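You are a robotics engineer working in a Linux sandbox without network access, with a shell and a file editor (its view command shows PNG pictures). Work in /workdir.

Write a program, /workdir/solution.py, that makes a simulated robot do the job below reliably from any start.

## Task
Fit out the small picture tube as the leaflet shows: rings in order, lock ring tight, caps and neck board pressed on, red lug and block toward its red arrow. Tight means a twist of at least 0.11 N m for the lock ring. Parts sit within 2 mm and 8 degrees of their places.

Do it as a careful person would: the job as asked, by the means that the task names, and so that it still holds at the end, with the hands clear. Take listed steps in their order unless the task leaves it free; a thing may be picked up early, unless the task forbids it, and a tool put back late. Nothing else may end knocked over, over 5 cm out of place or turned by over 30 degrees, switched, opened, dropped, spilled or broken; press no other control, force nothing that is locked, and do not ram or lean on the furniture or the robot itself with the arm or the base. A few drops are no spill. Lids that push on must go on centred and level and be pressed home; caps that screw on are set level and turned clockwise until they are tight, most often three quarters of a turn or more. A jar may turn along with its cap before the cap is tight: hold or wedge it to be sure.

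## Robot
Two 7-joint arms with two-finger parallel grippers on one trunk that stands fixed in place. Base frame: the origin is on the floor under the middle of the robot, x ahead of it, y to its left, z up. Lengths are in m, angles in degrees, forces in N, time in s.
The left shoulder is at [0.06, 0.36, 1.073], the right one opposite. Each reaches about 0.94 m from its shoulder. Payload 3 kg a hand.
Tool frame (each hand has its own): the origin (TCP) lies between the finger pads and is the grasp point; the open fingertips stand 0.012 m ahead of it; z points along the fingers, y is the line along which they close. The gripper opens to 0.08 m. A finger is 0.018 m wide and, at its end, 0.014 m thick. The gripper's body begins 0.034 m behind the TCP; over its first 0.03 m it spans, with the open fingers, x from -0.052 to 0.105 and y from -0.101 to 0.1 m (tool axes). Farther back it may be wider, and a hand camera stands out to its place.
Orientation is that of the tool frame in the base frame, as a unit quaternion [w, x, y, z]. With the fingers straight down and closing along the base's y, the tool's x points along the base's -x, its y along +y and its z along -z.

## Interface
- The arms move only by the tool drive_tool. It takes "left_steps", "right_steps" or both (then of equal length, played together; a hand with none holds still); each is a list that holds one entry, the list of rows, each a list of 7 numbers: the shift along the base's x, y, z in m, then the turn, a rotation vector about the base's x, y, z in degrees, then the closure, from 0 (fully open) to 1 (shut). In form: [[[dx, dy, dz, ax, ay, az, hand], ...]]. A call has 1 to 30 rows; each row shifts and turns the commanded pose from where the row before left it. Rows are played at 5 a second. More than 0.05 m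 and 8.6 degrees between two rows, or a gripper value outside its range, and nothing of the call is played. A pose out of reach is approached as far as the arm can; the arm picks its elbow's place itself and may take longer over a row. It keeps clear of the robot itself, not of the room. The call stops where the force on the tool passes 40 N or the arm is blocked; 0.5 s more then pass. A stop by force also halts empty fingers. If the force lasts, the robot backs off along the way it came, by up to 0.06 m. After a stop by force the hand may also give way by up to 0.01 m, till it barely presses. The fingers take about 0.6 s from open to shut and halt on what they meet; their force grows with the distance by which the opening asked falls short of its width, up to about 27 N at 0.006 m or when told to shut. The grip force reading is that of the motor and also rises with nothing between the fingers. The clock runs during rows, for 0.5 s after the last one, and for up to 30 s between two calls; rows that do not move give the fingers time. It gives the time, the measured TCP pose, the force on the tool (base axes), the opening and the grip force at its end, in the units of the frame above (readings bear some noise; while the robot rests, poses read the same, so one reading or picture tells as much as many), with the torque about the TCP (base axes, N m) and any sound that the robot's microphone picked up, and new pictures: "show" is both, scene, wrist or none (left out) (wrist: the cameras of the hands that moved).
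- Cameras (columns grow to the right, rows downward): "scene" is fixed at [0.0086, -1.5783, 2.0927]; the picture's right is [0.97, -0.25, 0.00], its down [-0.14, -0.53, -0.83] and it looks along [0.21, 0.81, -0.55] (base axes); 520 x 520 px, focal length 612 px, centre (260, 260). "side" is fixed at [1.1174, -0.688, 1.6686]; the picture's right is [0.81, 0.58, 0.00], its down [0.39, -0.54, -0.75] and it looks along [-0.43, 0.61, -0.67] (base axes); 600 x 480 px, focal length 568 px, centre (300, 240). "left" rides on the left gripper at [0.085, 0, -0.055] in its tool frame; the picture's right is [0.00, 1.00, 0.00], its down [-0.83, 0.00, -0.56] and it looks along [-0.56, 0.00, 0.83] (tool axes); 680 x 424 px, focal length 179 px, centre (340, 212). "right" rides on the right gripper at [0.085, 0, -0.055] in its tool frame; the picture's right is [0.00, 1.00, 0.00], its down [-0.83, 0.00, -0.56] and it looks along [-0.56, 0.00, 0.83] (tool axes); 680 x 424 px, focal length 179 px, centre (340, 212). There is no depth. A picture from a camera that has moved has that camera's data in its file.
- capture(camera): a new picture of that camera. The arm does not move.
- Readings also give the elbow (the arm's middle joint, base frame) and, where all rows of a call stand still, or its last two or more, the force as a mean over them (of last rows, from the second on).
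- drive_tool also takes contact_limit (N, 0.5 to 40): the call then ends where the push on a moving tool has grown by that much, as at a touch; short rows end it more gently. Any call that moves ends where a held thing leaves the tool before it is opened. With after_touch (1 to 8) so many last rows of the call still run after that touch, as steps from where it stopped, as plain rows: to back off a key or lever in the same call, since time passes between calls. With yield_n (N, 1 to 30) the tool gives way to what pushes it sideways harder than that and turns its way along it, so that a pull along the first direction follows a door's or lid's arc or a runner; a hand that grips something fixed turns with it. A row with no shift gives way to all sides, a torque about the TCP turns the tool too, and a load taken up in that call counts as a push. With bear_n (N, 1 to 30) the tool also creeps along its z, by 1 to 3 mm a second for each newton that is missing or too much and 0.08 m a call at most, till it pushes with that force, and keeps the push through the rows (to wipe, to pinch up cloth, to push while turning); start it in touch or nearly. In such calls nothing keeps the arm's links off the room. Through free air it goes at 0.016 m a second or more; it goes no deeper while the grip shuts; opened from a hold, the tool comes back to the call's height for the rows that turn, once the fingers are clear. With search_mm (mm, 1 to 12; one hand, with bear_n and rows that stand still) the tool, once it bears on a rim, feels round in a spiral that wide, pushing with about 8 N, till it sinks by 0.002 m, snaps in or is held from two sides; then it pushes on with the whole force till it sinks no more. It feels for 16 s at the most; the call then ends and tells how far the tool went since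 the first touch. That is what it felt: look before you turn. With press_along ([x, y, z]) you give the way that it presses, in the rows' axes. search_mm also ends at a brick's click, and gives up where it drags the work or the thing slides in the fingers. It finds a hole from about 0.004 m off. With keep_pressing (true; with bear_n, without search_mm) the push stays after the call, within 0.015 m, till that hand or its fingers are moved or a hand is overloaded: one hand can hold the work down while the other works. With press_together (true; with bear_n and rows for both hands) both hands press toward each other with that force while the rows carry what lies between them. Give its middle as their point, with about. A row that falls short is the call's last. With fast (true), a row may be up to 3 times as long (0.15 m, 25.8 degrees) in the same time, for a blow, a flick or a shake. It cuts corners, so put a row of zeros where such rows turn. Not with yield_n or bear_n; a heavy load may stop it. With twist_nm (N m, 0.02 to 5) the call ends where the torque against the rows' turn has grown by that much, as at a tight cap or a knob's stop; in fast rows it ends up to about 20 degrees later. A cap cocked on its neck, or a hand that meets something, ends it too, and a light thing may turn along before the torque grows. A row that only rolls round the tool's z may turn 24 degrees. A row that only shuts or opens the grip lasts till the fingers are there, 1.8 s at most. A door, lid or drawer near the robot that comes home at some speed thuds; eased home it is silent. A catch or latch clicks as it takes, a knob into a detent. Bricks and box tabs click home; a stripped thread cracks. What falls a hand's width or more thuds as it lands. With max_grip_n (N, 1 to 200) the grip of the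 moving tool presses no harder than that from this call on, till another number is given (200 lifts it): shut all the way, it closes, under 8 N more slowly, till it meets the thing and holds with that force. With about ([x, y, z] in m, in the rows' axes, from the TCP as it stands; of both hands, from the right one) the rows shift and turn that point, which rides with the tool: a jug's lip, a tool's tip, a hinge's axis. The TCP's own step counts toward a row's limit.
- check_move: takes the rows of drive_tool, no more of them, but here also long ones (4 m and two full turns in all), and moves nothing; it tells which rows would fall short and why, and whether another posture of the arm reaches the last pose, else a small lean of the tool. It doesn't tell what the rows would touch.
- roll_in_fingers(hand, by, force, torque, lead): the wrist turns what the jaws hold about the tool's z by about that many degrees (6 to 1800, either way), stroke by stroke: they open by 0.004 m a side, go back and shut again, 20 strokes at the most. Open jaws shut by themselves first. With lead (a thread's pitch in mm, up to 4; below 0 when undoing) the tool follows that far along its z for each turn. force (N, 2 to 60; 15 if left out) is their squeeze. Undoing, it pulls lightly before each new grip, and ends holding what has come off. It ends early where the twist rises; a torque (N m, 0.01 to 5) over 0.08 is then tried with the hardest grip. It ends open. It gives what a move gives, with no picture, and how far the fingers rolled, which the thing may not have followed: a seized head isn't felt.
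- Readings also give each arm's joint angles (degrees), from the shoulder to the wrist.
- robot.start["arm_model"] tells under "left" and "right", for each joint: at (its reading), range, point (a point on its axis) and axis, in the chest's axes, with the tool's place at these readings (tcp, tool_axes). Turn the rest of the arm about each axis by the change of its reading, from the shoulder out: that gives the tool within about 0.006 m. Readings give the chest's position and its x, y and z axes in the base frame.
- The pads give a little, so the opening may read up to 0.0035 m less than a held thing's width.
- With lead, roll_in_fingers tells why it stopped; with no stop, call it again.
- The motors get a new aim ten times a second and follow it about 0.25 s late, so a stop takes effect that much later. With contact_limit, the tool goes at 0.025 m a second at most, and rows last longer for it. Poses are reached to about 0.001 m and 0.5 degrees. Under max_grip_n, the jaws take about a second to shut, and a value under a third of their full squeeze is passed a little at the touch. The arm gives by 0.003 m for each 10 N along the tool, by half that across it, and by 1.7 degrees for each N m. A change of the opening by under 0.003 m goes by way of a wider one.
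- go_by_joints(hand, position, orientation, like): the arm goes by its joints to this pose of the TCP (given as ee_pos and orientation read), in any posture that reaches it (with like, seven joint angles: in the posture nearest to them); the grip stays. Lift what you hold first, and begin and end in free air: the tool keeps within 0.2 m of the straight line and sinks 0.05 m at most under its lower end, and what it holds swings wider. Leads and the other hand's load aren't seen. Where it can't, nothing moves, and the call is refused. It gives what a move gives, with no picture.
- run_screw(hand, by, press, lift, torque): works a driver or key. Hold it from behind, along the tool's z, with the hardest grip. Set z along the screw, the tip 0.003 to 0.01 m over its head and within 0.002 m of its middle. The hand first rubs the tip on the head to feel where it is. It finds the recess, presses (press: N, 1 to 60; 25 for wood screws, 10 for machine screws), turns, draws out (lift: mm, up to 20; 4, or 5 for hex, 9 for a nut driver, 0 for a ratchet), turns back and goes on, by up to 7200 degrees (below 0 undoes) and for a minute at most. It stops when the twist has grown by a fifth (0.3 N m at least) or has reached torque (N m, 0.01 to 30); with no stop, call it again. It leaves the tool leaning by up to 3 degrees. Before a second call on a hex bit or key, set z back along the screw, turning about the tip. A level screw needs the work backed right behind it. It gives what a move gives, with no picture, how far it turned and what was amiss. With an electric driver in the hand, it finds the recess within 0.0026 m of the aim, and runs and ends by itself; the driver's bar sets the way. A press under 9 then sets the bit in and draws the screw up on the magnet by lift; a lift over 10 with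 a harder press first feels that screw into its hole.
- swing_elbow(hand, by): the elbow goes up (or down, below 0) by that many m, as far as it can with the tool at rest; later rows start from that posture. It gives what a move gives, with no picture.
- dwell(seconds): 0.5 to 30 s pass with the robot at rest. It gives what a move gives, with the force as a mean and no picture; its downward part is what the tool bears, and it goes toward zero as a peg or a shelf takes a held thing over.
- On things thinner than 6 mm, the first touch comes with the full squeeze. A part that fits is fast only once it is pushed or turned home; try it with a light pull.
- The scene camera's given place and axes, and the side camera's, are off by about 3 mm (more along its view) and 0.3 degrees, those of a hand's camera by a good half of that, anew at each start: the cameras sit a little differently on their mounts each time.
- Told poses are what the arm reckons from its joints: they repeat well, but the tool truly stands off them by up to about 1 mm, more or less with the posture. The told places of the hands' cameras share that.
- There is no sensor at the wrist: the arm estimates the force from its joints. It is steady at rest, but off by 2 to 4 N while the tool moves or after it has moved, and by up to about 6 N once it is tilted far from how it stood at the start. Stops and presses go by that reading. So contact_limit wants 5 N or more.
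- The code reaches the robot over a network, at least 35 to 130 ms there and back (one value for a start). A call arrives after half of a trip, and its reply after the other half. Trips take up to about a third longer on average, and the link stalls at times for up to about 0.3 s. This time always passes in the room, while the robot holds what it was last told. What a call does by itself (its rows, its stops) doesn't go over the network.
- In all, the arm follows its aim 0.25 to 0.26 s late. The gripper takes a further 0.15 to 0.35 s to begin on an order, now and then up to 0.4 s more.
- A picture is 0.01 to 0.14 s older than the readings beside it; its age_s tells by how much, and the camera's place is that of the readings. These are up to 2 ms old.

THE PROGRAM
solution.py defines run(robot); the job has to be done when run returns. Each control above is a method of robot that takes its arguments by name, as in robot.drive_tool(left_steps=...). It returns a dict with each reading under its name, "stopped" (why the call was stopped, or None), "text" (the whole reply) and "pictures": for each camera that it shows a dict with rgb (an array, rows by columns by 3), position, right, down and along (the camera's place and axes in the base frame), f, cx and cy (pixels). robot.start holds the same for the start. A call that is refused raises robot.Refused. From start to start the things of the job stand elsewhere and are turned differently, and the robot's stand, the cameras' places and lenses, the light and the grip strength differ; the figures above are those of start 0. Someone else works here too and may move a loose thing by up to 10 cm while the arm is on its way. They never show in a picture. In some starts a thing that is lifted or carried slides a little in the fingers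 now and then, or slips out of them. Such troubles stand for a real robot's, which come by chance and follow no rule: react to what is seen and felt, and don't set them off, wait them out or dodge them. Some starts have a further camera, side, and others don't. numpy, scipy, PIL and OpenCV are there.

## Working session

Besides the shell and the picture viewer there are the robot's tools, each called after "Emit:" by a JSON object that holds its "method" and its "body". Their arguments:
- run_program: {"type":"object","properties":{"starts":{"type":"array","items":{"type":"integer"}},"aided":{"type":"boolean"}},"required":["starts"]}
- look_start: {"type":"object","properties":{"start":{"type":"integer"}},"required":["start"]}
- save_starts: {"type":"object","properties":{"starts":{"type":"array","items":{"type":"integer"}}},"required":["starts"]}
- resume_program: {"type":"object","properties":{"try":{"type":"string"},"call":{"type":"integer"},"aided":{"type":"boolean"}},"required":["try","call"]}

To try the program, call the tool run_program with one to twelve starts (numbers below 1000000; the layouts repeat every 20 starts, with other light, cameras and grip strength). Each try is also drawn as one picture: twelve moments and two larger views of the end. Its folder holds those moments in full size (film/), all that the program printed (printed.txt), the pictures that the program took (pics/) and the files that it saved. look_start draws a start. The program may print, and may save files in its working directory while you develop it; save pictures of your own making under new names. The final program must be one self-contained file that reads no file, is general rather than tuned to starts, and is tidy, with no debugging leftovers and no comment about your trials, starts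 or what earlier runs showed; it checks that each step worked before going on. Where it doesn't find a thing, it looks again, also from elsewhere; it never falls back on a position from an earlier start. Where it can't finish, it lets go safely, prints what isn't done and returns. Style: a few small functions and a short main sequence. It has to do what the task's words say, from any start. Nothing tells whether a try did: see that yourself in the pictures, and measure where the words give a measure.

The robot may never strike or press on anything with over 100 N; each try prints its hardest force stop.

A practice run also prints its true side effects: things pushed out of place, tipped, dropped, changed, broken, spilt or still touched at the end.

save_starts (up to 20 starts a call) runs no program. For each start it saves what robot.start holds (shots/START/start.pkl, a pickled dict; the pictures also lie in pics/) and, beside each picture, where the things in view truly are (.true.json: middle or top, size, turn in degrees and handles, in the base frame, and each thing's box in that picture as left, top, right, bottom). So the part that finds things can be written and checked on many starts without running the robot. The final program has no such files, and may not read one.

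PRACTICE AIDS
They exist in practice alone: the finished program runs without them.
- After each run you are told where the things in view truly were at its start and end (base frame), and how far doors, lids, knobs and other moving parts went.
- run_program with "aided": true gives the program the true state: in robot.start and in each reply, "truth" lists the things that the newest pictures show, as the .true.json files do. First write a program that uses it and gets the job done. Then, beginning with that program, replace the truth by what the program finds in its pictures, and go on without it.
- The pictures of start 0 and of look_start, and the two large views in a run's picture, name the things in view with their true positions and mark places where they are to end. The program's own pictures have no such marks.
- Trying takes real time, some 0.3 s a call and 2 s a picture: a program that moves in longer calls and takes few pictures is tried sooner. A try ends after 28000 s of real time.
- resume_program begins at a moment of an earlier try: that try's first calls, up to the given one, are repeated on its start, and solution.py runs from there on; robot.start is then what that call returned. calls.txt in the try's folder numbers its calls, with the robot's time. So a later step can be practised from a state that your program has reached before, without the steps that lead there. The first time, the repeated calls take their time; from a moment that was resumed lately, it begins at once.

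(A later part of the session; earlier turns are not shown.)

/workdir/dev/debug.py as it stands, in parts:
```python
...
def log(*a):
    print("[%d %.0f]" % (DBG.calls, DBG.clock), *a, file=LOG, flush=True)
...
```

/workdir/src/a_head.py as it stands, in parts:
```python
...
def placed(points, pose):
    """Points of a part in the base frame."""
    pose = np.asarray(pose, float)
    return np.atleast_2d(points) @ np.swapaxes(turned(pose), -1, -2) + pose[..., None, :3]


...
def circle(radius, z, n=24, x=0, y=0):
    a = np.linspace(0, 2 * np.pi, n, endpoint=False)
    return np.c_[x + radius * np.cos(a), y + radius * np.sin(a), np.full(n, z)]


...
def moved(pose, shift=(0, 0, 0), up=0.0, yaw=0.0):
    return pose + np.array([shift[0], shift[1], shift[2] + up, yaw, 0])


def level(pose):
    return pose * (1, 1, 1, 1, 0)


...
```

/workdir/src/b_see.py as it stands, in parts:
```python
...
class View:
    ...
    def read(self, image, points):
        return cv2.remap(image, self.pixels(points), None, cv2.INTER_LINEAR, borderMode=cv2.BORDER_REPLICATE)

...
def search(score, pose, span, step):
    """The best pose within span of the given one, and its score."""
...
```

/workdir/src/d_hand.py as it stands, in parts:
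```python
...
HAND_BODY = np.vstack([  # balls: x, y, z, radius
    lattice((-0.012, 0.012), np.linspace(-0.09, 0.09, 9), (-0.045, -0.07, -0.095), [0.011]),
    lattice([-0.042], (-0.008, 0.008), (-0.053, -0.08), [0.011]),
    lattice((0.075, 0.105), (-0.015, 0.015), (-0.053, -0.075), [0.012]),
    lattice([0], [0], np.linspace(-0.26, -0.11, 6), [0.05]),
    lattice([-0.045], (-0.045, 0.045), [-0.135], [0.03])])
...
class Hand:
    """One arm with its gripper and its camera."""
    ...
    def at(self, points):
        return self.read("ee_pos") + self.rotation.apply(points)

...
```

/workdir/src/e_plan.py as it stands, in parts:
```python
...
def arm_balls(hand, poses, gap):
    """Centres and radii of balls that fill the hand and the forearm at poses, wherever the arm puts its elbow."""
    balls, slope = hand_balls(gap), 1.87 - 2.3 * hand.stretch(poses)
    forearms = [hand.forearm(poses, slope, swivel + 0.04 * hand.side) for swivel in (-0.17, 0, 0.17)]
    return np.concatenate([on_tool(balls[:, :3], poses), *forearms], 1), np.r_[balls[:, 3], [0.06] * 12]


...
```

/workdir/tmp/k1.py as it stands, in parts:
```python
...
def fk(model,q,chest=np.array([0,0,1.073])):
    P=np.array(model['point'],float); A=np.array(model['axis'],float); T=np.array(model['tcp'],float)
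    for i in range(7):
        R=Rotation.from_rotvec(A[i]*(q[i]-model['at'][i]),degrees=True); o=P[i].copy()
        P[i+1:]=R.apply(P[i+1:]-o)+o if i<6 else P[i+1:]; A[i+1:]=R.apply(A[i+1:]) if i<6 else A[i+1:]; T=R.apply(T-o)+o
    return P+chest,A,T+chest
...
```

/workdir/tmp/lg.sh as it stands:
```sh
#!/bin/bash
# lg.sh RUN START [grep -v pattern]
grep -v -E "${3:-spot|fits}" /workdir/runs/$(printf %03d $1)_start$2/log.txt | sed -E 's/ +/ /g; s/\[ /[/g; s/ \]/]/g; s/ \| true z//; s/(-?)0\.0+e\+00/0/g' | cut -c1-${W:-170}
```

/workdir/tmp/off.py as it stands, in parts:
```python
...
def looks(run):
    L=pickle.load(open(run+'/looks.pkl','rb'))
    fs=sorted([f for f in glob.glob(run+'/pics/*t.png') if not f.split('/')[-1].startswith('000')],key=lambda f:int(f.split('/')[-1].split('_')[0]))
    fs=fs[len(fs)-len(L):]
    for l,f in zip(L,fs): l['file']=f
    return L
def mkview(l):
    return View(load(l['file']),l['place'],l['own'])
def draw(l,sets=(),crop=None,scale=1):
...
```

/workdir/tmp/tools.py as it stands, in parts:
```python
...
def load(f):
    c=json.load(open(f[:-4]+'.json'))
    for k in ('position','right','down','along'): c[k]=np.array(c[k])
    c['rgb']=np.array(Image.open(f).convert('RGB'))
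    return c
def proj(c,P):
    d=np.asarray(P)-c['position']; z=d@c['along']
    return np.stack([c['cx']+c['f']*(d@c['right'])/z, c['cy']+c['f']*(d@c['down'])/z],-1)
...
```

```bash
cd /workdir && cat > tmp/m1.py <<'EOF'
exec(open('/workdir/tmp/off.py').read())
import re
ims=[]
for run in ('025_start41','025_start57'):
    L=looks('/workdir/runs/'+run); log=open('/workdir/runs/'+run+'/log.txt').read().split('\n')
    for i,line in enumerate(log):
        m=re.match(r'\[(\d+) \d+\] mouth (.*)',line)
        if not m: continue
        c=int(m.group(1)); ls=[l for l in L if l['call']<=c][-2:]
        f=[x for x in log[:i] if 'fine cap' in x][-1]; p=np.array(re.search(r'fine cap \[(.*?)\]',f).group(1).split(),float)
        for l,turn in zip(ls,(0,180)):
            pose=moved(level(p),yaw=turn)
            im=draw(l,[placed([(0.0085,0,0.010),(0,0,0.016)],pose)],crop=(p[:3]+(0,0,0.008),15),scale=8)
            ImageDraw.Draw(im).text((2,2),'%s %d %s'%(run[-2:],c,re.findall(r'\((0\.\d\d)',m.group(2))),fill=(255,255,0)); ims.append(im.resize((240,240)))
W=Image.new('RGB',(240*6,240*((len(ims)+5)//6)))
for k,im in enumerate(ims): W.paste(im,(240*(k%6),240*(k//6)))
W.save('/workdir/tmp/v.png')
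EOF
sed -n 20,40p tmp/off.py; python3 tmp/m1.py
```

```text
        u,v=proj(c,np.array(crop[0])); r=crop[1]; crop=(int(u-r),int(v-r),int(u+r),int(v+r))
    im=im.crop(crop); im=im.resize((int(im.width*scale),int(im.height*scale)),Image.BICUBIC); d=ImageDraw.Draw(im)
    for P,col in zip(sets,['cyan','yellow','magenta','lime']*9):
        for u,v in (proj(c,P)-crop[:2])*scale: d.ellipse([u-1,v-1,u+1,v+1],fill=col)
    d.text((2,2),l['file'].split('/')[-3][4:]+' '+l['file'].split('/')[-1][:5]+' '+l['tag'],fill='yellow')
    return im
```

View /workdir/tmp/v.png

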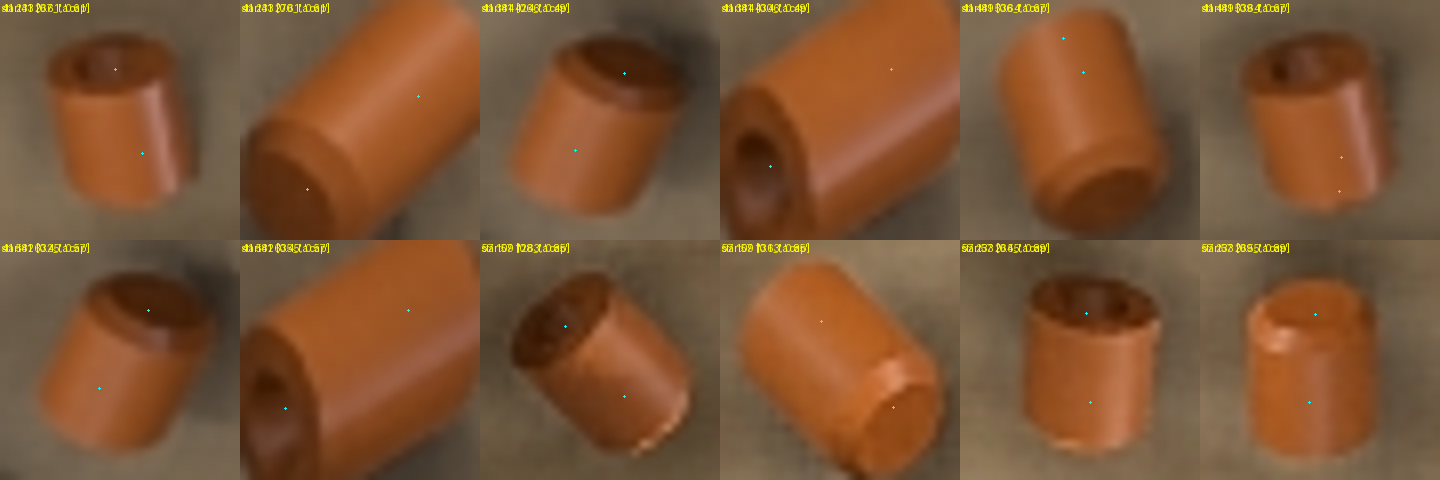

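```bash
cd /workdir && W=260 tmp/lg.sh 25 44 "spot|fits" | grep -B7 -A3 TROUBLE; echo; W=220 tmp/lg.sh 25 49 "fits" | sed -n '/neck board/,$p' | head -32; echo;  W=220 tmp/lg.sh 25 43 "fits" | sed -n '/neck board/,$p' | head -32
```

```text
[86 140] pressed True [-0.0011 -0.001 -0.0005 -0.3003 -1.1569] [0.8 2. 0.5]
[88 142] ===== a cap
[88 142] way cap None left 1.1 [0.6231 -0.2653 0.9196 135. -37.] [0.842 0.3381 0.9876 189.2812 -37.]
[99 168] top 1.0234027
[99 168] fine cap [0.6233 -0.2718 0.9 0. 0.] 0.57 err [0.3 0.2] yaw -26 z 0.908 tilt 0
[104 174] took [-0.0004 -0.0005 0.0004 0.4638 0.156] 0.0147
[108 183] >> l stopped in row 5 (left hand): the force on the tool passed its limit at 40 N (the readings are from after the stop) [0.8294 0.3366 1.0403 -170.3747 -36.3676] [1.6 -2. -0.4]
[108 183] TROUBLE a cap the hand met something
[108 183] ===== a cap
[129 216] tube tube [0.7378 0.2282 0.9 -95.4375 0.] 0.45 err [-0.2 0.2] yaw 1 z 1.031 tilt 0
[129 216] way cap None left 1.2 [0.6941 -0.2072 0.9199 165. -30.] [0.6562 0.3571 0.9879 39.5625 -30.]
--
[155 261] pressed True [0.0007 -0.0009 -0.0006 0.2089 -0.0385] [-3.2 -1.7 6.9]
[157 263] ===== a cap
[157 263] way cap None left 1.3 [0.6211 -0.2695 0.9196 135. -37.] [0.8404 0.3371 0.9876 189.5625 -37.]
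[166 282] top 1.0993423
[166 282] fine cap [0.6232 -0.2719 0.9 0. 0.] 0.59 err [0.2 -0.9] yaw -24 z 0.908 tilt 0
[170 287] took [-0.0001 -0.0001 -0.0003 -0.2052 -0.2323] 0.0147
[174 296] >> l stopped in row 5 (left hand): the force on the tool passed its limit at 40 N (the readings are from after the stop) [0.8292 0.3354 1.0653 -170.6727 -37.3425] [1.6 -0.1 -0.3]
[174 296] TROUBLE a cap the hand met something
[174 296] ===== a cap
[195 328] tube tube [0.7379 0.228 0.9 -95.2812 0.] 0.45 err [0.9 0.] yaw 1 z 1.031 tilt 0
[195 328] way cap None right 1.3 [0.735 -0.2854 0.9191 120. -44.] [0.8181 0.0986 0.9871 212.2188 -44.]
--
[366 578] neck [-0.0001 0.0002] 0.58 tube [0.7368 0.2265 0.9 -95.2812 0.] 0.47 err [0.8 0.5] yaw 1 z 1.031 tilt 0
[370 584] ring down [0.0004 0.0004 0.0003 -0.1872 0.0525] [1. -1.4 -0.9]
[374 590] tamped -9.999999999976694e-05 [1.6 -0.2 2.4]
[374 590] ===== a green ring
[374 590] way green None left 0.8 [0.5956 0.0214 0.9269 217.5 -40.] [0.7332 0.2259 1.1119 189.7188 -40.]
[382 600] fine green [0.5989 0.0229 0.918 0. 0.] 0.39 err [0.9 -0.1] yaw 11 z 0.919 tilt 0
[387 606] took [0.0004 0.0002 -0. 0.0822 0.0015] 0.0406
[390 610] TROUBLE a green ring the robot refused: it found no way there; nothing moved
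[390 610] ===== a green ring
[400 626] >> l BY JOINTS [-63.8 -14.6 97. 98.2 -23.3 62.5 -109.1] -> [16.9 3.5 25.7 96.5 -41.5 69.7 -99.2] [0.5958 0.0215 1.2511 -152.751 -39.8936] [2.4 -1.2 -0.4]
[408 640] tube tube [0.7364 0.2264 0.9 -95.7812 0.] 0.45 err [0.4 0.4] yaw 0 z 1.031 tilt 0

[706 1160] ===== the neck board
[706 1160] way board None left 1.6 [0.585 0.1489 0.94 -84.375 15.] [0.7722 0.2219 1.194 -0.0625 15.]
[709 1165] spot board [0.5866 0.1506 0.908 -172.0312 0.] 0.76 err [0.6 2.6] yaw 2 z 0.915 tilt 0
[712 1168] fine board [0.5862 0.1472 0.9 -174.3438 0.] 0.43 err [0.2 -0.8] yaw -0 z 0.915 tilt 0
[712 1168] way board None left 7.3 [0.5862 0.1472 0.932 -84.3438 15.] [0.7722 0.2219 1.194 -0.0625 15.]
[715 1171] spot board [0.5833 0.1492 0.9 -174.375 0.] 0.80 err [-2.7 1.2] yaw -0 z 0.915 tilt 0
[718 1174] fine board [0.5861 0.1481 0.9 -174.9375 0.] 0.42 err [0.1 0.1] yaw -1 z 0.915 tilt 0
[721 1179] >> l stopped in row 6 (left hand): touch [0.5871 0.1483 0.9378 -85.2893 14.6406] [-1.3 0.6 2.4]
[722 1180] >> l stopped in row 2 (left hand): touch [0.5866 0.1488 0.9375 -85.2998 14.7241] [-1.9 0.3 3.5]
[722 1180] TROUBLE the neck board the fingers came down on something
[722 1180] ===== the neck board
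[732 1196] tube tube [0.7722 0.2217 0.9 -89.6875 0.] 0.45 err [0.2 -0.3] yaw 0 z 1.031 tilt 0
[732 1196] way board None left 11.3 [0.5861 0.1481 0.932 -84.9375 15.] [0.7722 0.2217 1.194 0.3125 15.]
[735 1201] spot board [0.5835 0.1501 0.9 -174.375 0.] 0.80 
[738 1204] fine board [0.5858 0.1489 0.9 -174.9375 0.] 0.43 err [-0.2 0.9] yaw -1 z 0.915 tilt 0
[741 1209] >> l stopped in row 6 (left hand): touch [0.5863 0.1486 0.9393 -84.7906 15.1856] [-1.6 2.3 1.4]
[742 1210] >> l stopped in row 2 (left hand): touch [0.5861 0.1489 0.9378 -85.0569 15.1385] [-2.5 2.1 1.7]
[742 1210] TROUBLE the neck board the fingers came down on something
[742 1210] ===== the neck board
[752 1226] tube tube [0.772 0.2218 0.9 -89.9062 0.] 0.45 err [0. -0.2] yaw 0 z 1.031 tilt 0
[752 1226] way board None left 13.7 [0.5858 0.1489 0.932 95.0625 -15.] [0.772 0.2218 1.194 180.0938 -15.]
[758 1238] spot board [0.5856 0.1482 0.9 -179.5312 0.] 0.68 err [-0.4 0.2] yaw -6 z 0.915 tilt 0
[761 1241] fine board [0.5864 0.1476 0.9 -174.3125 0.] 0.51 err [0.4 -0.4] yaw -0 z 0.915 tilt 0
[765 1246] >> l stopped in row 6 (left hand): touch [0.5867 0.1476 0.9372 96.0721 -14.9059] [0.2 1.3 0.3]
[766 1248] >> l stopped in row 2 (left hand): touch [0.5877 0.148 0.9379 95.8612 -15.1457] [0. -0.7 2.]
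[766 1248] TROUBLE the neck board the fingers came down on something
[766 1248] ===== the neck board
[777 1268] tube tube [0.7719 0.222 0.9 -90.125 0.] 0.46 err [-0.1 -0.] yaw -0 z 1.031 tilt 0
[777 1268] way board None left 15.4 [0.5864 0.1476 0.932 -84.3125 15.] [0.7719 0.222 1.194 -0.125 15.]
[780 1272] spot board [0.5836 0.1497 0.9 -174.375 0.] 0.80 
[783 1276] fine board [0.586 0.1475 0.9 -174.625 0.] 0.43 err [0. -0.5] yaw -1 z 0.915 tilt 0
[786 1280] >> l stopped in row 6 (left hand): touch [0.5863 0.1473 0.9371 -84.7689 14.8311] [-0.2 0.9 2.1]

[721 1168] ===== the neck board
[721 1168] way board None left 0.1 [0.6758 0.5466 0.94 3.75 0.] [0.6732 0.2808 1.194 -2.5625 0.]
[726 1178] spot board [0.6738 0.5458 0.908 -87.1875 0.] 0.63 
[729 1181] fine board [0.6758 0.5475 0.908 -86.8438 0.] 0.32 
[733 1187] took [0.0001 0. -0.0007 -0.063 0.1145] 0.0292
[735 1190] >> l heard: thud [0.6755 0.5476 1.2306 3.0932 0.1145] [0.6 0. -0.1]
[736 1191] >> l stopped in row 1 (left hand): the held thing left the tool [0.6758 0.5468 1.2304 3.0932 -0.0062] [-0.3 0. -0.2]
[736 1191] TROUBLE the neck board it slipped out of the fingers
[736 1191] ===== the neck board
[748 1210] tube tube [0.6732 0.2805 0.9 -92.2812 0.] 0.35 err [0.2 -0.5] yaw -0 z 1.031 tilt 0
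[753 1215] spot board [0.6746 0.5891 0.908 -65.1562 0.] 0.44 
[753 1215] way board None left 0.1 [0.6746 0.5891 0.94 24.8438 0.] [0.6732 0.2805 1.194 -2.2812 0.]
[758 1225] spot board [0.6718 0.5905 0.908 -65.625 0.] 0.68 
[761 1227] fine board [0.6747 0.59 0.908 -65.2812 0.] 0.36 
[766 1234] took [-0.0002 -0.0002 -0.0003 0.239 0.0991] 0.0292
[773 1243] neck [-0.0012 0.0003] 0.76 tube [0.672 0.2808 0.9 -92.2812 0.] 0.50 err [-1. -0.2] yaw -0 z 1.031 tilt 0
[777 1249] >> l stopped in row 5 (left hand): touch [0.6722 0.2814 1.1869 -2.1773 0.108] [1.9 0.6 -4.]
[777 1249] down [0.0002 0.0006 0.0069 0.1039 0.108] [1.9 0.6 -4.]
[778 1260] >> l the left tool went since the first touch: [-0.0002, -0.0011, -0.0059]|heard: snap|stopped in row 10 (left hand): it sank and bears again, or is held from two sides [0.6719 0.2806 1.1795 -2.4198 0.7582] [-
[778 1260] pressed True [-0.0001 -0.0002 -0.0005 -0.1386 0.7582] [-2.1 2.3 -2.5]
```

View /workdir/runs/025_start49/film.png

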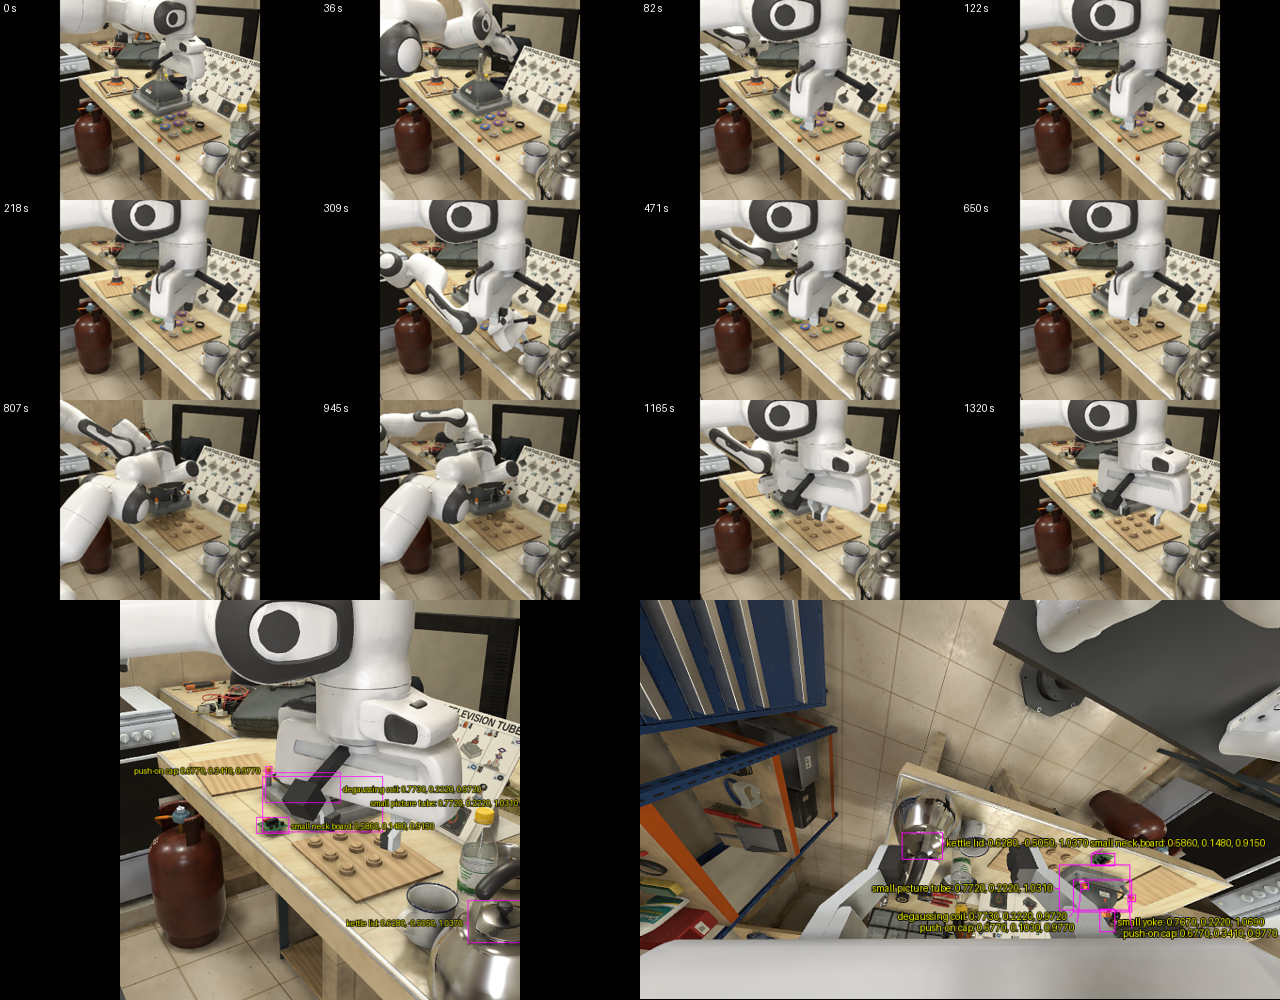

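```bash
cd /workdir && cat > tmp/j1.py <<'EOF'
import pickle,sys,numpy as np
np.set_printoptions(precision=3,suppress=True,linewidth=200)
J=pickle.load(open(sys.argv[1]+'/joints.pkl','rb'))
a,b=int(sys.argv[2]),int(sys.argv[3])
for c,h,p,j,e in J:
    if a<=c<=b: print(c,h[0],p,j.round(0),e)
EOF
python3 tmp/j1.py runs/025_start44 100 112; python3 tmp/j1.py runs/025_start44 168 176; python3 tmp/j1.py runs/025_start44 378 402; python3 tmp/j1.py runs/025_start41 640 690; ls runs/025_start44/film runs/025_start44/pics | head -40; W=260 tmp/lg.sh 25 44 "spot|fits" | grep "way cap"
```

```text
100 l [   0.622   -0.269    0.946 -224.536  -36.844] [  26.   54.   30.   74.  -49.   25. -148.] [0.308 0.192 1.203]
101 l [   0.622   -0.269    0.948 -224.536  -36.844] [  26.   54.   30.   75.  -49.   25. -148.] [0.308 0.192 1.204]
102 l [   0.621   -0.27     0.948 -224.536  -36.844] [  26.   53.   30.   75.  -50.   25. -148.] [0.308 0.192 1.204]
103 l [   0.62    -0.27     0.92  -224.536  -36.844] [  27.   56.   28.   74.  -51.   23. -146.] [0.311 0.187 1.19 ]
104 l [   0.621   -0.27     0.92  -224.536  -36.844] [  27.   56.   28.   74.  -51.   23. -146.] [0.311 0.187 1.19 ]
105 l [   0.621   -0.27     0.945 -224.519  -36.743] [  26.   54.   29.   74.  -50.   25. -147.] [0.308 0.191 1.202]
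106 l [   0.621   -0.269    1.218 -224.519  -36.743] [  27.   44.   40.   53.  -37.   55. -163.] [0.271 0.191 1.256]
107 l [   0.83     0.335    1.218 -170.692  -37.113] [ -20.   22.   28.   83.  -26.   43. -154.] [0.248 0.387 1.339]
108 l [   0.829    0.337    1.04  -170.375  -36.368] [ -16.   29.   20.   96.  -38.   24. -141.] [0.281 0.395 1.311]
109 l [   0.83     0.337    1.041 -170.244  -36.256] [ -16.   29.   20.   96.  -38.   24. -141.] [0.281 0.395 1.311]
110 l [   0.83     0.337    1.041 -170.244  -36.256] [ -16.   29.   20.   96.  -38.   24. -141.] [0.281 0.395 1.311]
111 l [   0.83     0.338    1.219 -170.175  -35.985] [ -20.   22.   28.   82.  -26.   45. -154.] [0.25  0.388 1.337]
112 l [   0.621   -0.27     1.219 -224.738  -36.832] [  27.   45.   41.   52.  -37.   55. -163.] [0.272 0.19  1.255]
168 l [   0.621   -0.27     0.947 -225.205  -37.232] [  25.   54.   31.   74.  -52.   25. -147.] [0.311 0.195 1.202]
169 l [   0.621   -0.27     0.919 -225.205  -37.232] [  26.   56.   29.   74.  -53.   23. -145.] [0.314 0.19  1.188]
170 l [   0.621   -0.27     0.919 -225.205  -37.232] [  26.   56.   29.   74.  -53.   23. -145.] [0.314 0.19  1.188]
171 l [   0.622   -0.27     0.944 -225.205  -37.232] [  25.   54.   31.   74.  -52.   25. -147.] [0.311 0.194 1.2  ]
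172 l [   0.621   -0.269    1.218 -225.128  -37.073] [  26.   44.   42.   54.  -38.   55. -163.] [0.273 0.193 1.256]
173 l [   0.829    0.335    1.218 -170.537  -37.339] [ -20.   22.   27.   84.  -26.   42. -154.] [0.246 0.386 1.34 ]
174 l [   0.829    0.335    1.065 -170.673  -37.342] [ -17.   27.   21.   96.  -36.   25. -143.] [0.273 0.393 1.318]
175 l [   0.829    0.335    1.066 -170.673  -37.342] [ -17.   27.   21.   96.  -36.   25. -143.] [0.273 0.393 1.318]
176 l [   0.829    0.335    1.066 -170.673  -37.342] [ -17.   27.   21.   96.  -36.   25. -143.] [0.273 0.393 1.318]
378 l [   0.564    0.051    1.014 -142.728  -36.023] [-72. -25. 107. 123. -17.  42. -92.] [0.089 0.19  1.35 ]
380 l [   0.596    0.022    0.968 -142.221  -39.919] [-84. -37. 118. 115. -12.  38. -91.] [0.109 0.134 1.304]
381 l [   0.596    0.021    0.968 -142.351  -39.86 ] [-84. -37. 118. 116. -12.  38. -92.] [0.109 0.134 1.304]
383 l [   0.596    0.021    0.955 -152.73   -39.999] [-84. -35. 118. 120. -15.  27. -97.] [0.111 0.14  1.309]
384 l [   0.596    0.021    0.956 -152.681  -39.973] [-84. -35. 118. 120. -16.  27. -97.] [0.111 0.141 1.31 ]
385 l [   0.596    0.021    0.955 -152.73   -39.999] [-84. -35. 118. 120. -15.  27. -97.] [0.111 0.14  1.309]
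386 l [   0.596    0.021    0.927 -152.594  -39.989] [-86. -38. 121. 120. -14.  24. -96.] [0.117 0.128 1.296]
387 l [   0.596    0.021    0.927 -152.73   -39.999] [-86. -38. 121. 121. -14.  24. -96.] [0.117 0.128 1.296]
388 l [   0.596    0.021    0.952 -152.73   -39.999] [-84. -35. 118. 120. -15.  27. -96.] [0.111 0.139 1.308]
389 l [   0.596    0.022    1.208 -152.73   -39.999] [ -64.  -16.   97.  104.  -23.   57. -107.] [0.091 0.237 1.374]
390 l [   0.595    0.021    1.258 -152.73   -39.999] [ -64.  -15.   97.   97.  -22.   63. -110.] [0.093 0.242 1.376]
391 l [   0.596    0.022    1.258 -152.73   -39.999] [ -64.  -15.   97.   97.  -23.   63. -110.] [0.093 0.242 1.376]
392 l [   0.596    0.022    1.258 -152.73   -39.999] [ -64.  -15.   97.   97.  -23.   63. -110.] [0.093 0.242 1.376]
393 l [   0.596    0.022    0.952 -152.668  -40.078] [-84. -36. 118. 120. -14.  27. -97.] [0.11  0.137 1.306]
394 l [   0.596    0.022    0.927 -152.73   -39.999] [-86. -38. 120. 121. -13.  24. -96.] [0.116 0.127 1.295]
395 l [   0.596    0.022    0.927 -152.73   -39.999] [-86. -38. 120. 121. -13.  24. -96.] [0.116 0.127 1.295]
396 l [   0.596    0.021    0.951 -152.73   -39.999] [-84. -36. 118. 120. -14.  27. -97.] [0.11  0.137 1.307]
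397 l [   0.596    0.022    0.952 -152.73   -39.999] [-84. -36. 118. 120. -14.  27. -97.] [0.11  0.138 1.307]
398 l [   0.595    0.021    1.2   -152.631  -39.948] [ -64.  -16.   98.  105.  -24.   56. -106.] [0.092 0.238 1.374]
399 l [   0.595    0.022    1.25  -152.693  -39.868] [ -64.  -15.   97.   98.  -23.   62. -109.] [0.094 0.244 1.376]
400 l [   0.596    0.021    1.251 -152.751  -39.894] [ 17.   4.  26.  96. -42.  70. -99.] [0.139 0.299 1.384]
401 l [  0.361   0.509   1.252 -94.212  -0.24 ] [   0.  -42.  -17.  128.  -12.   93. -107.] [-0.091  0.386  1.362]
402 l [  0.36    0.51    1.252 -94.212  -0.24 ] [   0.  -42.  -17.  128.  -12.   93. -108.] [-0.091  0.386  1.361]
640 l [   0.607   -0.066    1.2   -195.372  -17.868] [  34.   14.    6.   86.  -10.   64. -152.] [0.186 0.264 1.359]
641 l [   0.607   -0.067    0.998 -195.372  -17.868] [  33.   22.    6.  105.  -16.   38. -146.] [0.218 0.246 1.335]
642 l [   0.607   -0.067    0.998 -195.372  -17.868] [  33.   22.    6.  105.  -15.   38. -146.] [0.218 0.246 1.335]
644 l [   0.673   -0.168    0.967 -195.326  -36.554] [  44.   41.   -4.   84.  -33.   25. -127.] [0.257 0.176 1.257]
645 l [   0.673   -0.169    0.966 -195.416  -36.563] [  44.   41.   -4.   85.  -33.   25. -127.] [0.257 0.176 1.257]
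647 l [   0.674   -0.168    1.198 -195.506  -36.573] [  42.   31.    2.   68.  -23.   50. -142.] [0.232 0.203 1.302]
648 l [   0.358    0.508    1.25  -121.08     0.325] [  16.  -47.  -27.  128.  -19.   95. -126.] [-0.102  0.445  1.344]
649 l [   0.359    0.508    1.251 -121.079    0.212] [  16.  -46.  -26.  128.  -19.   95. -126.] [-0.1    0.444  1.345]
650 r [  0.36   -0.51    1.253 106.099   0.206] [ -49.  -41.   15.  128.   10.   92. -144.] [-0.019 -0.236  1.365]
651 r [  0.578  -0.204   1.202 149.683 -35.595] [ -44.  -34.   58.  126.    5.   46. -137.] [ 0.009 -0.212  1.36 ]
652 r [  0.579  -0.204   0.984 149.805 -36.222] [ -69.  -31.   91.  142.    1.   16. -122.] [ 0.079 -0.179  1.344]
653 r [  0.579  -0.204   0.984 149.904 -36.097] [ -69.  -30.   91.  142.    1.   16. -123.] [ 0.079 -0.18   1.345]
655 r [  0.673  -0.166   0.964 149.931 -44.806] [ -92.  -44.  111.  125.    3.   14. -118.] [ 0.144 -0.122  1.28 ]
656 r [  0.673  -0.166   0.965 149.924 -44.967] [ -92.  -44.  111.  125.    3.   13. -118.] [ 0.144 -0.122  1.28 ]
runs/025_start44/film:
00_0s.png
01_43s.png
02_79s.png
03_131s.png
04_193s.png
05_283s.png
06_444s.png
07_616s.png
08_802s.png
09_939s.png
10_1101s.png
11_1281s.png

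runs/025_start44/pics:
000_left.json
000_left.png
000_right.json
000_right.png
000_scene.json
000_scene.png
000_side.json
000_side.png
009_left.json
009_left.png
015_left.json
015_left.png
026_right.json
026_right.png
036_left.json
036_left.png
040_left.json
040_left.png
043_left.json
043_left.png
057_left.json
057_left.png
071_left.json
071_left.png
081_right.json
[58 86] way cap None right 0.2 [0.7228 -0.2446 0.9199 120. -30.] [0.6303 0.1198 0.9879 204.2812 -30.]
[88 142] way cap None left 1.1 [0.6231 -0.2653 0.9196 135. -37.] [0.842 0.3381 0.9876 189.2812 -37.]
[129 216] way cap None left 1.2 [0.6941 -0.2072 0.9199 165. -30.] [0.6562 0.3571 0.9879 39.5625 -30.]
[157 263] way cap None left 1.3 [0.6211 -0.2695 0.9196 135. -37.] [0.8404 0.3371 0.9876 189.5625 -37.]
[195 328] way cap None right 1.3 [0.735 -0.2854 0.9191 120. -44.] [0.8181 0.0986 0.9871 212.2188 -44.]
[225 379] way cap None left 1.3 [0.621 -0.2696 0.9196 135. -37.] [0.8403 0.3372 0.9876 189.7188 -37.]
```

```bash
cd /workdir && cat > tmp/m2.py <<'EOF'
exec(open('/workdir/tmp/off.py').read())
ims=[]
for run,cs in (('025_start46',(30,35)),('025_start51',(29,184,199)),('025_start43',(None,))):
    L=looks('/workdir/runs/'+run)
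    for c in cs:
        l=[l for l in L if l['call']==c][0] if c else L[3]
        t=[t for t in l['truth'] if 'yoke' in t['name']][0]; p=np.r_[t['centre'][:2],0.908,0,0]
        ims.append(draw(l,[placed(circle(0.041,0.010),p),placed(circle(0.012,0.093,8),p)],crop=(p[:3]+(0,0,0.04),50),scale=3))
        v=mkview(l); u,w=proj(load(l['file'])|{'position':l['place']},p[:3]+(0,0,0.04)); 
        m=np.dstack([v.maps['orange'],v.maps['white'],v.maps['black']])
        ims.append(Image.fromarray(np.uint8(m*255)).crop((int(u-50),int(w-50),int(u+50),int(w+50))).resize((300,300)))
W=Image.new('RGB',(300*6,600))
for k,im in enumerate(ims): W.paste(im,(300*(k//2),300*(k%2)))
W.save('/workdir/tmp/v.png')
EOF
python3 tmp/m2.py
```

```text
(no output)
```

View /workdir/tmp/v.png

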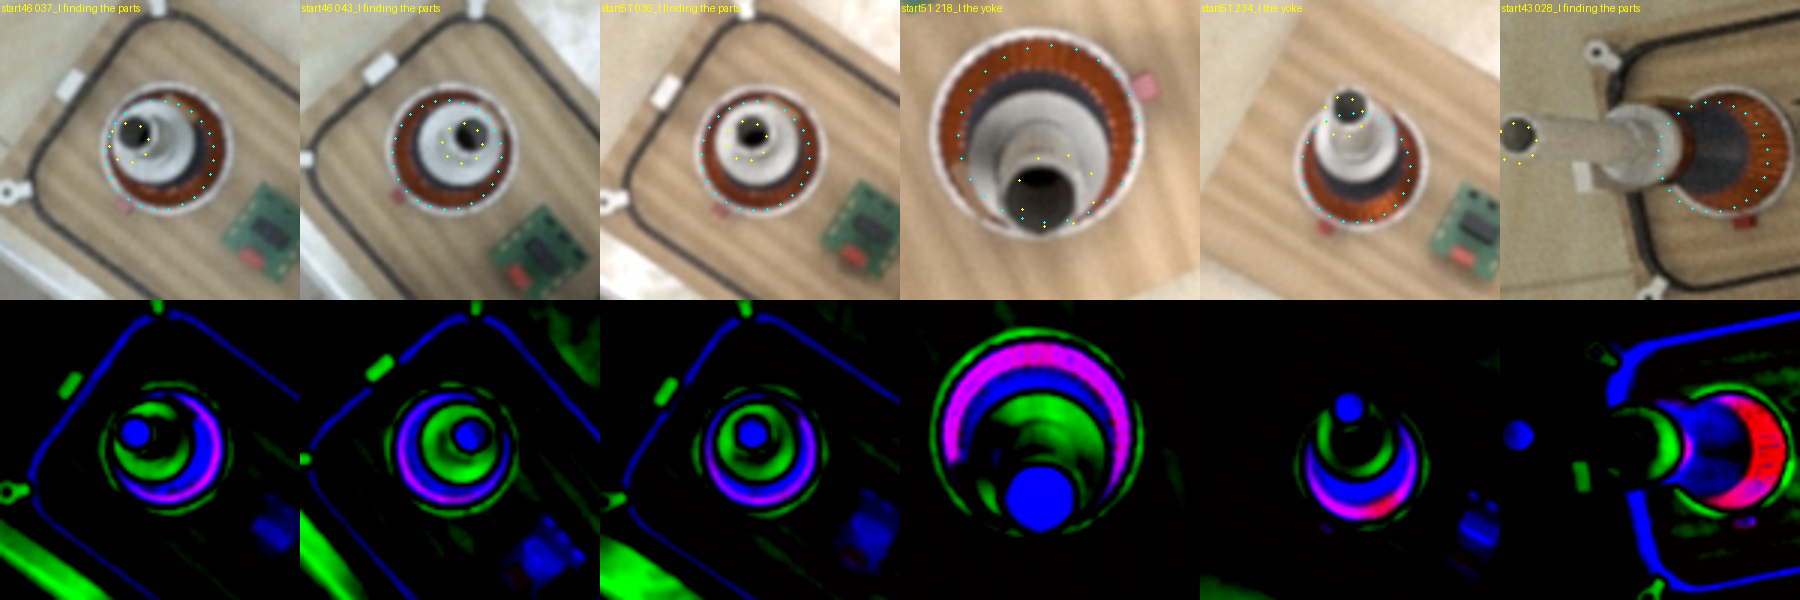

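```bash
cd /workdir && cat tmp/k1.py | head -40; cat tmp/k3.py | head -40
```

```text
exec(open('/workdir/tmp/off.py').read())
def fk(model,q,chest=np.array([0,0,1.073])):
    P=np.array(model['point'],float); A=np.array(model['axis'],float); T=np.array(model['tcp'],float)
    for i in range(7):
        R=Rotation.from_rotvec(A[i]*(q[i]-model['at'][i]),degrees=True); o=P[i].copy()
        P[i+1:]=R.apply(P[i+1:]-o)+o if i<6 else P[i+1:]; A[i+1:]=R.apply(A[i+1:]) if i<6 else A[i+1:]; T=R.apply(T-o)+o
    return P+chest,A,T+chest
if __name__=='__main__':
  for s in (1,2):
    S=pickle.load(open(f'shots/{s}/start.pkl','rb'))
    J=pickle.load(open(f'runs/019_start{s}/joints.pkl','rb'))
    E=[]
    for c,name,pose,q,el in J:
        if pose[2]>1.15: continue
        h=Hand.__new__(Hand); h.side=1 if name=='left' else -1; h.shoulder=np.array([0.06,0.36*h.side,1.073])
        P,A,T=fk(S['arm_model'][name],q)
        F=h.forearm(pose[None])[0]
        fw=unit(P[4]-P[3])
        E.append([c,np.linalg.norm(T-pose[:3]),*(F[0]-P[4]),*(F[1]-(P[4]-0.075*A[5])),*(F[3]-(P[4]-0.2*fw)),q[5],q[0],q[2]])
    E=np.array(E); print(s,len(E)); print('mean',E.mean(0)); print('sd',E.std(0)); print('max',abs(E).max(0))
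    for e in E[np.argsort(-np.linalg.norm(E[:,5:8],axis=1))[:40:5]]: print(e)
exec(open('/workdir/tmp/k1.py').read().split("if __name__")[0])
S=pickle.load(open(f'shots/1/start.pkl','rb'))
R=[]
for d in sorted(glob.glob('runs/02*'))+sorted(glob.glob('runs/019*')):
    try: J=pickle.load(open(d+'/joints.pkl','rb'))
    except Exception: continue
    last=None
    for c,name,pose,q,el in J:
        if pose[2]>1.06 : continue
        if last is not None and np.linalg.norm(pose-last)<0.06: continue
        last=pose
        h=Hand.__new__(Hand); h.side=1 if name=='left' else -1; h.shoulder=np.array([0.06,0.36*h.side,1.073])
        P,A,T=fk(S['arm_model'][name],q)
        F=h.forearm(pose[None])[0]
        fw=unit(P[4]-P[3]); along=-turned(pose)[:,2]; fl=pose[:3]-0.207*along
        m=unit(unit(fl-h.shoulder)-(0,0,0.6))
        R.append([h.side,wrap(heading(fw)-heading(m)),np.degrees(np.arcsin(fw[2])-np.arcsin(m[2])),q[5],np.linalg.norm(F[0]-P[4]),np.linalg.norm(F[1]-(P[4]-0.075*A[5])),h.stretch(pose[None])[0],h.roll(pose),pose[4],q[0],q[2],q[3]])
R=np.array(R); np.save('tmp/R.npy',R); print(len(R))
for side in (1,-1):
    r=R[R[:,0]==side]
    print('side',side,'az dev pct',np.percentile(r[:,1],[1,5,25,50,75,95,99]).round(0),'el dev',np.percentile(r[:,2],[1,5,25,50,75,95,99]).round(0))
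    for lo,hi in ((0,25),(25,40),(40,60),(60,90),(90,200)):
        k=(r[:,3]>=lo)&(r[:,3]<hi)
        if k.any(): print('  q6',lo,hi,k.sum(),'az',np.percentile(r[k,1],[5,50,95]).round(0),'el',np.percentile(r[k,2],[5,50,95]).round(0),'wrist err',np.percentile(r[k,4],[50,90,100]).round(3),'bulge',np.percentile(r[k,5],[50,90,100]).round(3))
    for lo,hi in ((0.3,0.45),(0.45,0.55),(0.55,0.62),(0.62,0.68),(0.68,0.8)):
        k=(r[:,6]>=lo)&(r[:,6]<hi)
        if k.any(): print('  stretch',lo,hi,k.sum(),'az',np.percentile(r[k,1],[5,50,95]).round(0),'el',np.percentile(r[k,2],[5,50,95]).round(0))
```

```bash
cd /workdir && cat > tmp/k4.py <<'EOF'
exec(open('/workdir/tmp/k1.py').read().split("if __name__")[0])
S=pickle.load(open(f'shots/1/start.pkl','rb'))
J=pickle.load(open('runs/025_start44/joints.pkl','rb'))
neck=np.array([0.739,0.23,1.162])
for c,name,pose,q,el in J:
    if c in (108,174) or (236<=c<=256 and name=='left'):
        h=Hand.__new__(Hand); h.side=1; h.shoulder=np.array([0.06,0.36,1.073])
        P,A,T=fk(S['arm_model'][name],q)
        C,R=arm_balls(h,pose[None],0.016); d=np.linalg.norm(C[0]-neck,axis=1)-R
        print(c,pose,q.round(),'\n   wrist',P[4]-neck,'j6 axis',A[5],'P6',P[6]-neck,'A7',A[6],'nearest ball',d.argmin()-len(d),d.min().round(3),C[0][d.argmin()]-neck)
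print(S['arm_model']['left'])
EOF
python3 tmp/k4.py; grep -n "^\[10[78] \|^\[174 " runs/025_start44/log.txt | cut -c1-400; sed -n '125,135p' runs/025_start44/calls.txt | cut -c1-250
```

```text
108 [   0.8294    0.3366    1.0403 -170.3747  -36.3676] [ -16.   29.   20.   96.  -38.   24. -141.] 
   wrist [-0.094   0.1311  0.0048] j6 axis [0.3691 0.8505 0.3747] P6 [ 0.0322  0.0964 -0.0407] A7 [-0.5851 -0.1007  0.8047] nearest ball -13 0.031 [-0.0167  0.0428 -0.0397]
174 [   0.8292    0.3354    1.0653 -170.6727  -37.3425] [ -17.   27.   21.   96.  -36.   25. -143.] 
   wrist [-0.0972  0.1284  0.0248] j6 axis [0.3448 0.8649 0.3647] P6 [ 0.0304  0.0955 -0.0179] A7 [-0.5969 -0.0978  0.7963] nearest ball -13 0.019 [-0.0186  0.0419 -0.0167]
237 [   0.6222   -0.2713    0.9474 -225.0099  -37.0015] [  19.   59.   42.   72.  -64.   31. -143.] 
   wrist [-0.2073 -0.3366 -0.0907] j6 axis [0.9029 0.2191 0.3698] P6 [-0.1597 -0.4592 -0.1342] A7 [-0.4295  0.4222  0.7983] nearest ball -9 0.329 [-0.3384 -0.1879 -0.0393]
238 [   0.6205   -0.2706    0.947  -225.0099  -37.0015] [  19.   58.   42.   73.  -64.   30. -142.] 
   wrist [-0.2091 -0.336  -0.0916] j6 axis [0.9037 0.2108 0.3726] P6 [-0.1623 -0.4588 -0.1355] A7 [-0.428   0.423   0.7987] nearest ball -9 0.33 [-0.3396 -0.1871 -0.0389]
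239 [   0.6206   -0.2705    0.9481 -225.0099  -37.0015] [  19.   58.   42.   73.  -64.   30. -142.] 
   wrist [-0.2082 -0.3351 -0.0906] j6 axis [0.9034 0.2145 0.3711] P6 [-0.1611 -0.4578 -0.1345] A7 [-0.4284  0.4215  0.7992] nearest ball -9 0.33 [-0.3396 -0.187  -0.0381]
240 [   0.6202   -0.2701    0.9201 -225.1356  -36.9872] [  20.   60.   40.   72.  -66.   28. -141.] 
   wrist [-0.2066 -0.3347 -0.1168] j6 axis [0.9029 0.1901 0.3854] P6 [-0.1616 -0.4579 -0.1615] A7 [-0.4296  0.422   0.7984] nearest ball -9 0.331 [-0.338  -0.1878 -0.0597]
241 [   0.6209   -0.2695    0.9201 -225.1356  -36.9872] [  20.   60.   40.   72.  -66.   28. -141.] 
   wrist [-0.2058 -0.3339 -0.1178] j6 axis [0.9032 0.1914 0.384 ] P6 [-0.1607 -0.4571 -0.1625] A7 [-0.429   0.4223  0.7985] nearest ball -9 0.331 [-0.3376 -0.1874 -0.0597]
242 [   0.6207   -0.2696    0.9447 -225.0099  -37.0015] [  18.   59.   43.   73.  -66.   31. -142.] 
   wrist [-0.2077 -0.3346 -0.0927] j6 axis [0.9034 0.2044 0.3768] P6 [-0.1614 -0.4575 -0.1369] A7 [-0.4287  0.422   0.7988] nearest ball -9 0.329 [-0.3394 -0.1864 -0.0405]
243 [   0.6206   -0.2695    1.2185 -224.9401  -36.8676] [  22.   48.   54.   52.  -49.   58. -160.] 
   wrist [-0.2325 -0.3438  0.1727] j6 axis [0.8561 0.473  0.2079] P6 [-0.1612 -0.4571  0.1369] A7 [-0.4277  0.4228  0.799 ] nearest ball -9 0.361 [-0.351  -0.1848  0.1422]
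244 [   0.8293    0.3352    1.2182 -170.2957  -36.7799] [ -35.   27.   49.   82.  -40.   48. -147.] 
   wrist [-0.0984  0.1211  0.1782] j6 axis [0.2882 0.8978 0.333 ] P6 [0.0312 0.0949 0.1366] A7 [-0.5911 -0.1068  0.7995] nearest ball -62 0.099 [0.0694 0.0103 0.0851]
245 [   0.8288    0.3354    1.0216 -170.3407  -36.789 ] [ -29.   35.   36.   95.  -56.   28. -130.] 
   wrist [-0.0883  0.1421 -0.0081] j6 axis [0.4927 0.7369 0.4627] P6 [ 0.0311  0.0949 -0.06  ] A7 [-0.5906 -0.1073  0.7998] nearest ball -3 0.038 [-0.0932  0.0031 -0.0297]
246 [   0.8288    0.3353    1.0216 -170.3407  -36.789 ] [ -29.   35.   36.   95.  -56.   28. -130.] 
   wrist [-0.0884  0.1414 -0.0078] j6 axis [0.493  0.7377 0.4611] P6 [ 0.0311  0.094  -0.0598] A7 [-0.5897 -0.1063  0.8006] nearest ball -3 0.038 [-0.0932  0.003  -0.0297]
247 [   0.8288    0.3353    1.0217 -170.3407  -36.789 ] [ -29.   35.   36.   95.  -56.   28. -130.] 
   wrist [-0.0884  0.1414 -0.0078] j6 axis [0.493  0.7377 0.4611] P6 [ 0.0311  0.094  -0.0598] A7 [-0.5897 -0.1063  0.8006] nearest ball -3 0.038 [-0.0932  0.003  -0.0296]
249 [   0.8412    0.3364    1.0051 -170.2506  -36.7708] [ -28.   38.   35.   92.  -58.   27. -130.] 
   wrist [-0.076   0.1446 -0.0248] j6 axis [0.4956 0.7355 0.4618] P6 [ 0.0433  0.0968 -0.0767] A7 [-0.591  -0.1041  0.7999] nearest ball -3 0.033 [-0.0805  0.0037 -0.046 ]
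250 [   0.8413    0.3365    1.0059 -170.2506  -36.7708] [ -28.   38.   35.   92.  -58.   27. -130.] 
   wrist [-0.076   0.1438 -0.0245] j6 axis [0.4954 0.7375 0.4589] P6 [ 0.0432  0.096  -0.0764] A7 [-0.5896 -0.1025  0.8012] nearest ball -3 0.032 [-0.0804  0.0038 -0.0452]
251 [   0.8409    0.3356    0.9891 -170.2018  -36.8699] [ -28.   40.   35.   92.  -61.   26. -128.] 
   wrist [-0.0747  0.1459 -0.0393] j6 axis [0.5214 0.7085 0.4754] P6 [ 0.0428  0.0953 -0.0927] A7 [-0.5916 -0.1013  0.7998] nearest ball -18 0.038 [-0.0163  0.0852 -0.0129]
252 [   0.8386    0.3348    0.9876 -170.1023  -38.5092] [ -26.   39.   32.   93.  -63.   25. -124.] 
   wrist [-0.0778  0.1453 -0.0423] j6 axis [0.541  0.6611 0.5198] P6 [ 0.0385  0.0924 -0.096 ] A7 [-0.6111 -0.1156  0.783 ] nearest ball -18 0.038 [-0.0231  0.0834 -0.0179]
253 [   0.8385    0.335     0.9876 -170.3153  -38.697 ] [ -27.   39.   33.   93.  -63.   24. -124.] 
   wrist [-0.0781  0.1485 -0.0436] j6 axis [0.5391 0.6647 0.5172] P6 [ 0.0383  0.095  -0.0962] A7 [-0.6155 -0.1083  0.7807] nearest ball -18 0.039 [-0.0238  0.084  -0.0183]
254 [   0.8385    0.3349    1.0125 -170.3153  -38.697 ] [ -28.   37.   35.   93.  -60.   26. -127.] 
   wrist [-0.0805  0.1445 -0.0206] j6 axis [0.51   0.7008 0.4987] P6 [ 0.0382  0.094  -0.0711] A7 [-0.6152 -0.108   0.7809] nearest ball -18 0.037 [-0.0238  0.0839  0.0066]
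255 [   0.8391    0.3354    1.2002 -170.3193  -38.5892] [ -33.   28.   46.   83.  -42.   43. -145.] 
   wrist [-0.0917  0.1229  0.1552] j6 axis [0.299  0.8849 0.357 ] P6 [0.0383 0.0945 0.1167] A7 [-0.6153 -0.1072  0.781 ] nearest ball -62 0.092 [0.0783 0.0104 0.0659]
256 [  0.6412   0.5924   1.2004 -75.0334 -35.8315] [-34.  13.  26.  89. -41.  86. -78.] 
   wrist [-0.1529  0.2377  0.2169] j6 axis [-0.0057  0.8206  0.5713] P6 [-0.0822  0.3061  0.1193] A7 [ 0.1528 -0.564   0.8115] nearest ball -3 0.199 [-0.1282  0.1601  0.1583]
{'at': [6.47, -11.91, 6.78, 105.91, 1.39, 85.92, 13.0], 'range': [[-164.0, 164.0], [-99.0, 99.0], [-164.0, 164.0], [6.0, 174.0], [-164.0, 164.0], [-33.0, 179.0], [-209.0, 119.0]], 'point': [[0.06, 0.36, 0.0], [0.06, 0.36, 0.0], [-0.0048, 0.3674, 0.3092], [0.0738, 0.3486, 0.3261], [0.4522, 0.2592, 0.3811], [0.4522, 0.2592, 0.3811], [0.538, 0.2394, 0.2741]], 'axis': [[0.0, 0.0, -1.0], [0.1127, 0.9936, 0.0], [0.2051, -0.0233, -0.9785], [0.2267, 0.9737, 0.0243], [-0.9719, 0.2245, 0.0711], [0.2251, 0.9743, 0.0002], [-0.0001, -0.0002, 1.0]], 'slides': [False, False, False, False, False, False, False], 'tcp': [0.538, 0.2394, 0.1741], 'tool_axes': [[-1.0, 0.0001, -0.0001], [0.0001, 1.0, 0.0002], [0.0001, 0.0002, -1.0]]}
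53:[108 183]   >> l stopped in row 5 (left hand): the force on the tool passed its limit at 40 N (the readings are from after the stop) [   0.8294    0.3366    1.0403 -170.3747  -36.3676] [ 1.6 -2.  -0.4]
54:[108 183] TROUBLE a cap the hand met something
55:[108 183] ===== a cap
75:[174 296]   >> l stopped in row 5 (left hand): the force on the tool passed its limit at 40 N (the readings are from after the stop) [   0.8292    0.3354    1.0653 -170.6727  -37.3425] [ 1.6 -0.1 -0.3]
76:[174 296] TROUBLE a cap the hand met something
77:[174 296] ===== a cap
125 210.1 s drive_tool
126 213.8 s drive_tool
127 215.3 s drive_tool
128 216.3 s dwell
129 216.4 s capture
130 225.8 s drive_tool
131 228.3 s drive_tool
132 230.2 s drive_tool
133 231.3 s dwell
134 231.3 s capture
135 232.9 s drive_tool
```

```bash
cd /workdir && cat > tmp/h1.py <<'EOF'
exec(open('/workdir/tmp/off.py').read())
ims=[]
for s,cam in ((0,'side'),(0,'scene'),(5,'side'),(9,'side'),(9,'scene'),(12,'scene')):
    st=pickle.load(open(f'shots/{s}/start.pkl','rb'))
    if cam not in st['pictures']: cam='scene'
    c=st['pictures'][cam]; h=Hand(SimpleNamespace(start=st),'right')
    B=HAND_BODY; P=h.at(B[:,:3]); uv=proj(c,P); d=(P-c['position'])@np.array(c['along'])
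    u,v=proj(c,h.at((0,0,-0.12))); r=0.19*c['f']/d.mean(); sc=300/r
    im=Image.fromarray(c['rgb']).crop((int(u-r),int(v-r),int(u+r),int(v+r))).resize((600,600),Image.LANCZOS); D=ImageDraw.Draw(im)
    for k in range(len(B)-8,len(B)):
        x,y=(uv[k]-(int(u-r),int(v-r)))*sc; q=B[k,3]*c['f']/d[k]*sc; D.ellipse([x-q,y-q,x+q,y+q],outline='red' if k==len(B)-1 else 'lime' if k==len(B)-2 else 'cyan')
    ims.append(im)
W=Image.new('RGB',(1800,1200))
for k,im in enumerate(ims): W.paste(im,(600*(k%3),600*(k//3)))
W.save('/workdir/tmp/v.png')
EOF
python3 tmp/h1.py
```

```text
(no output)
```

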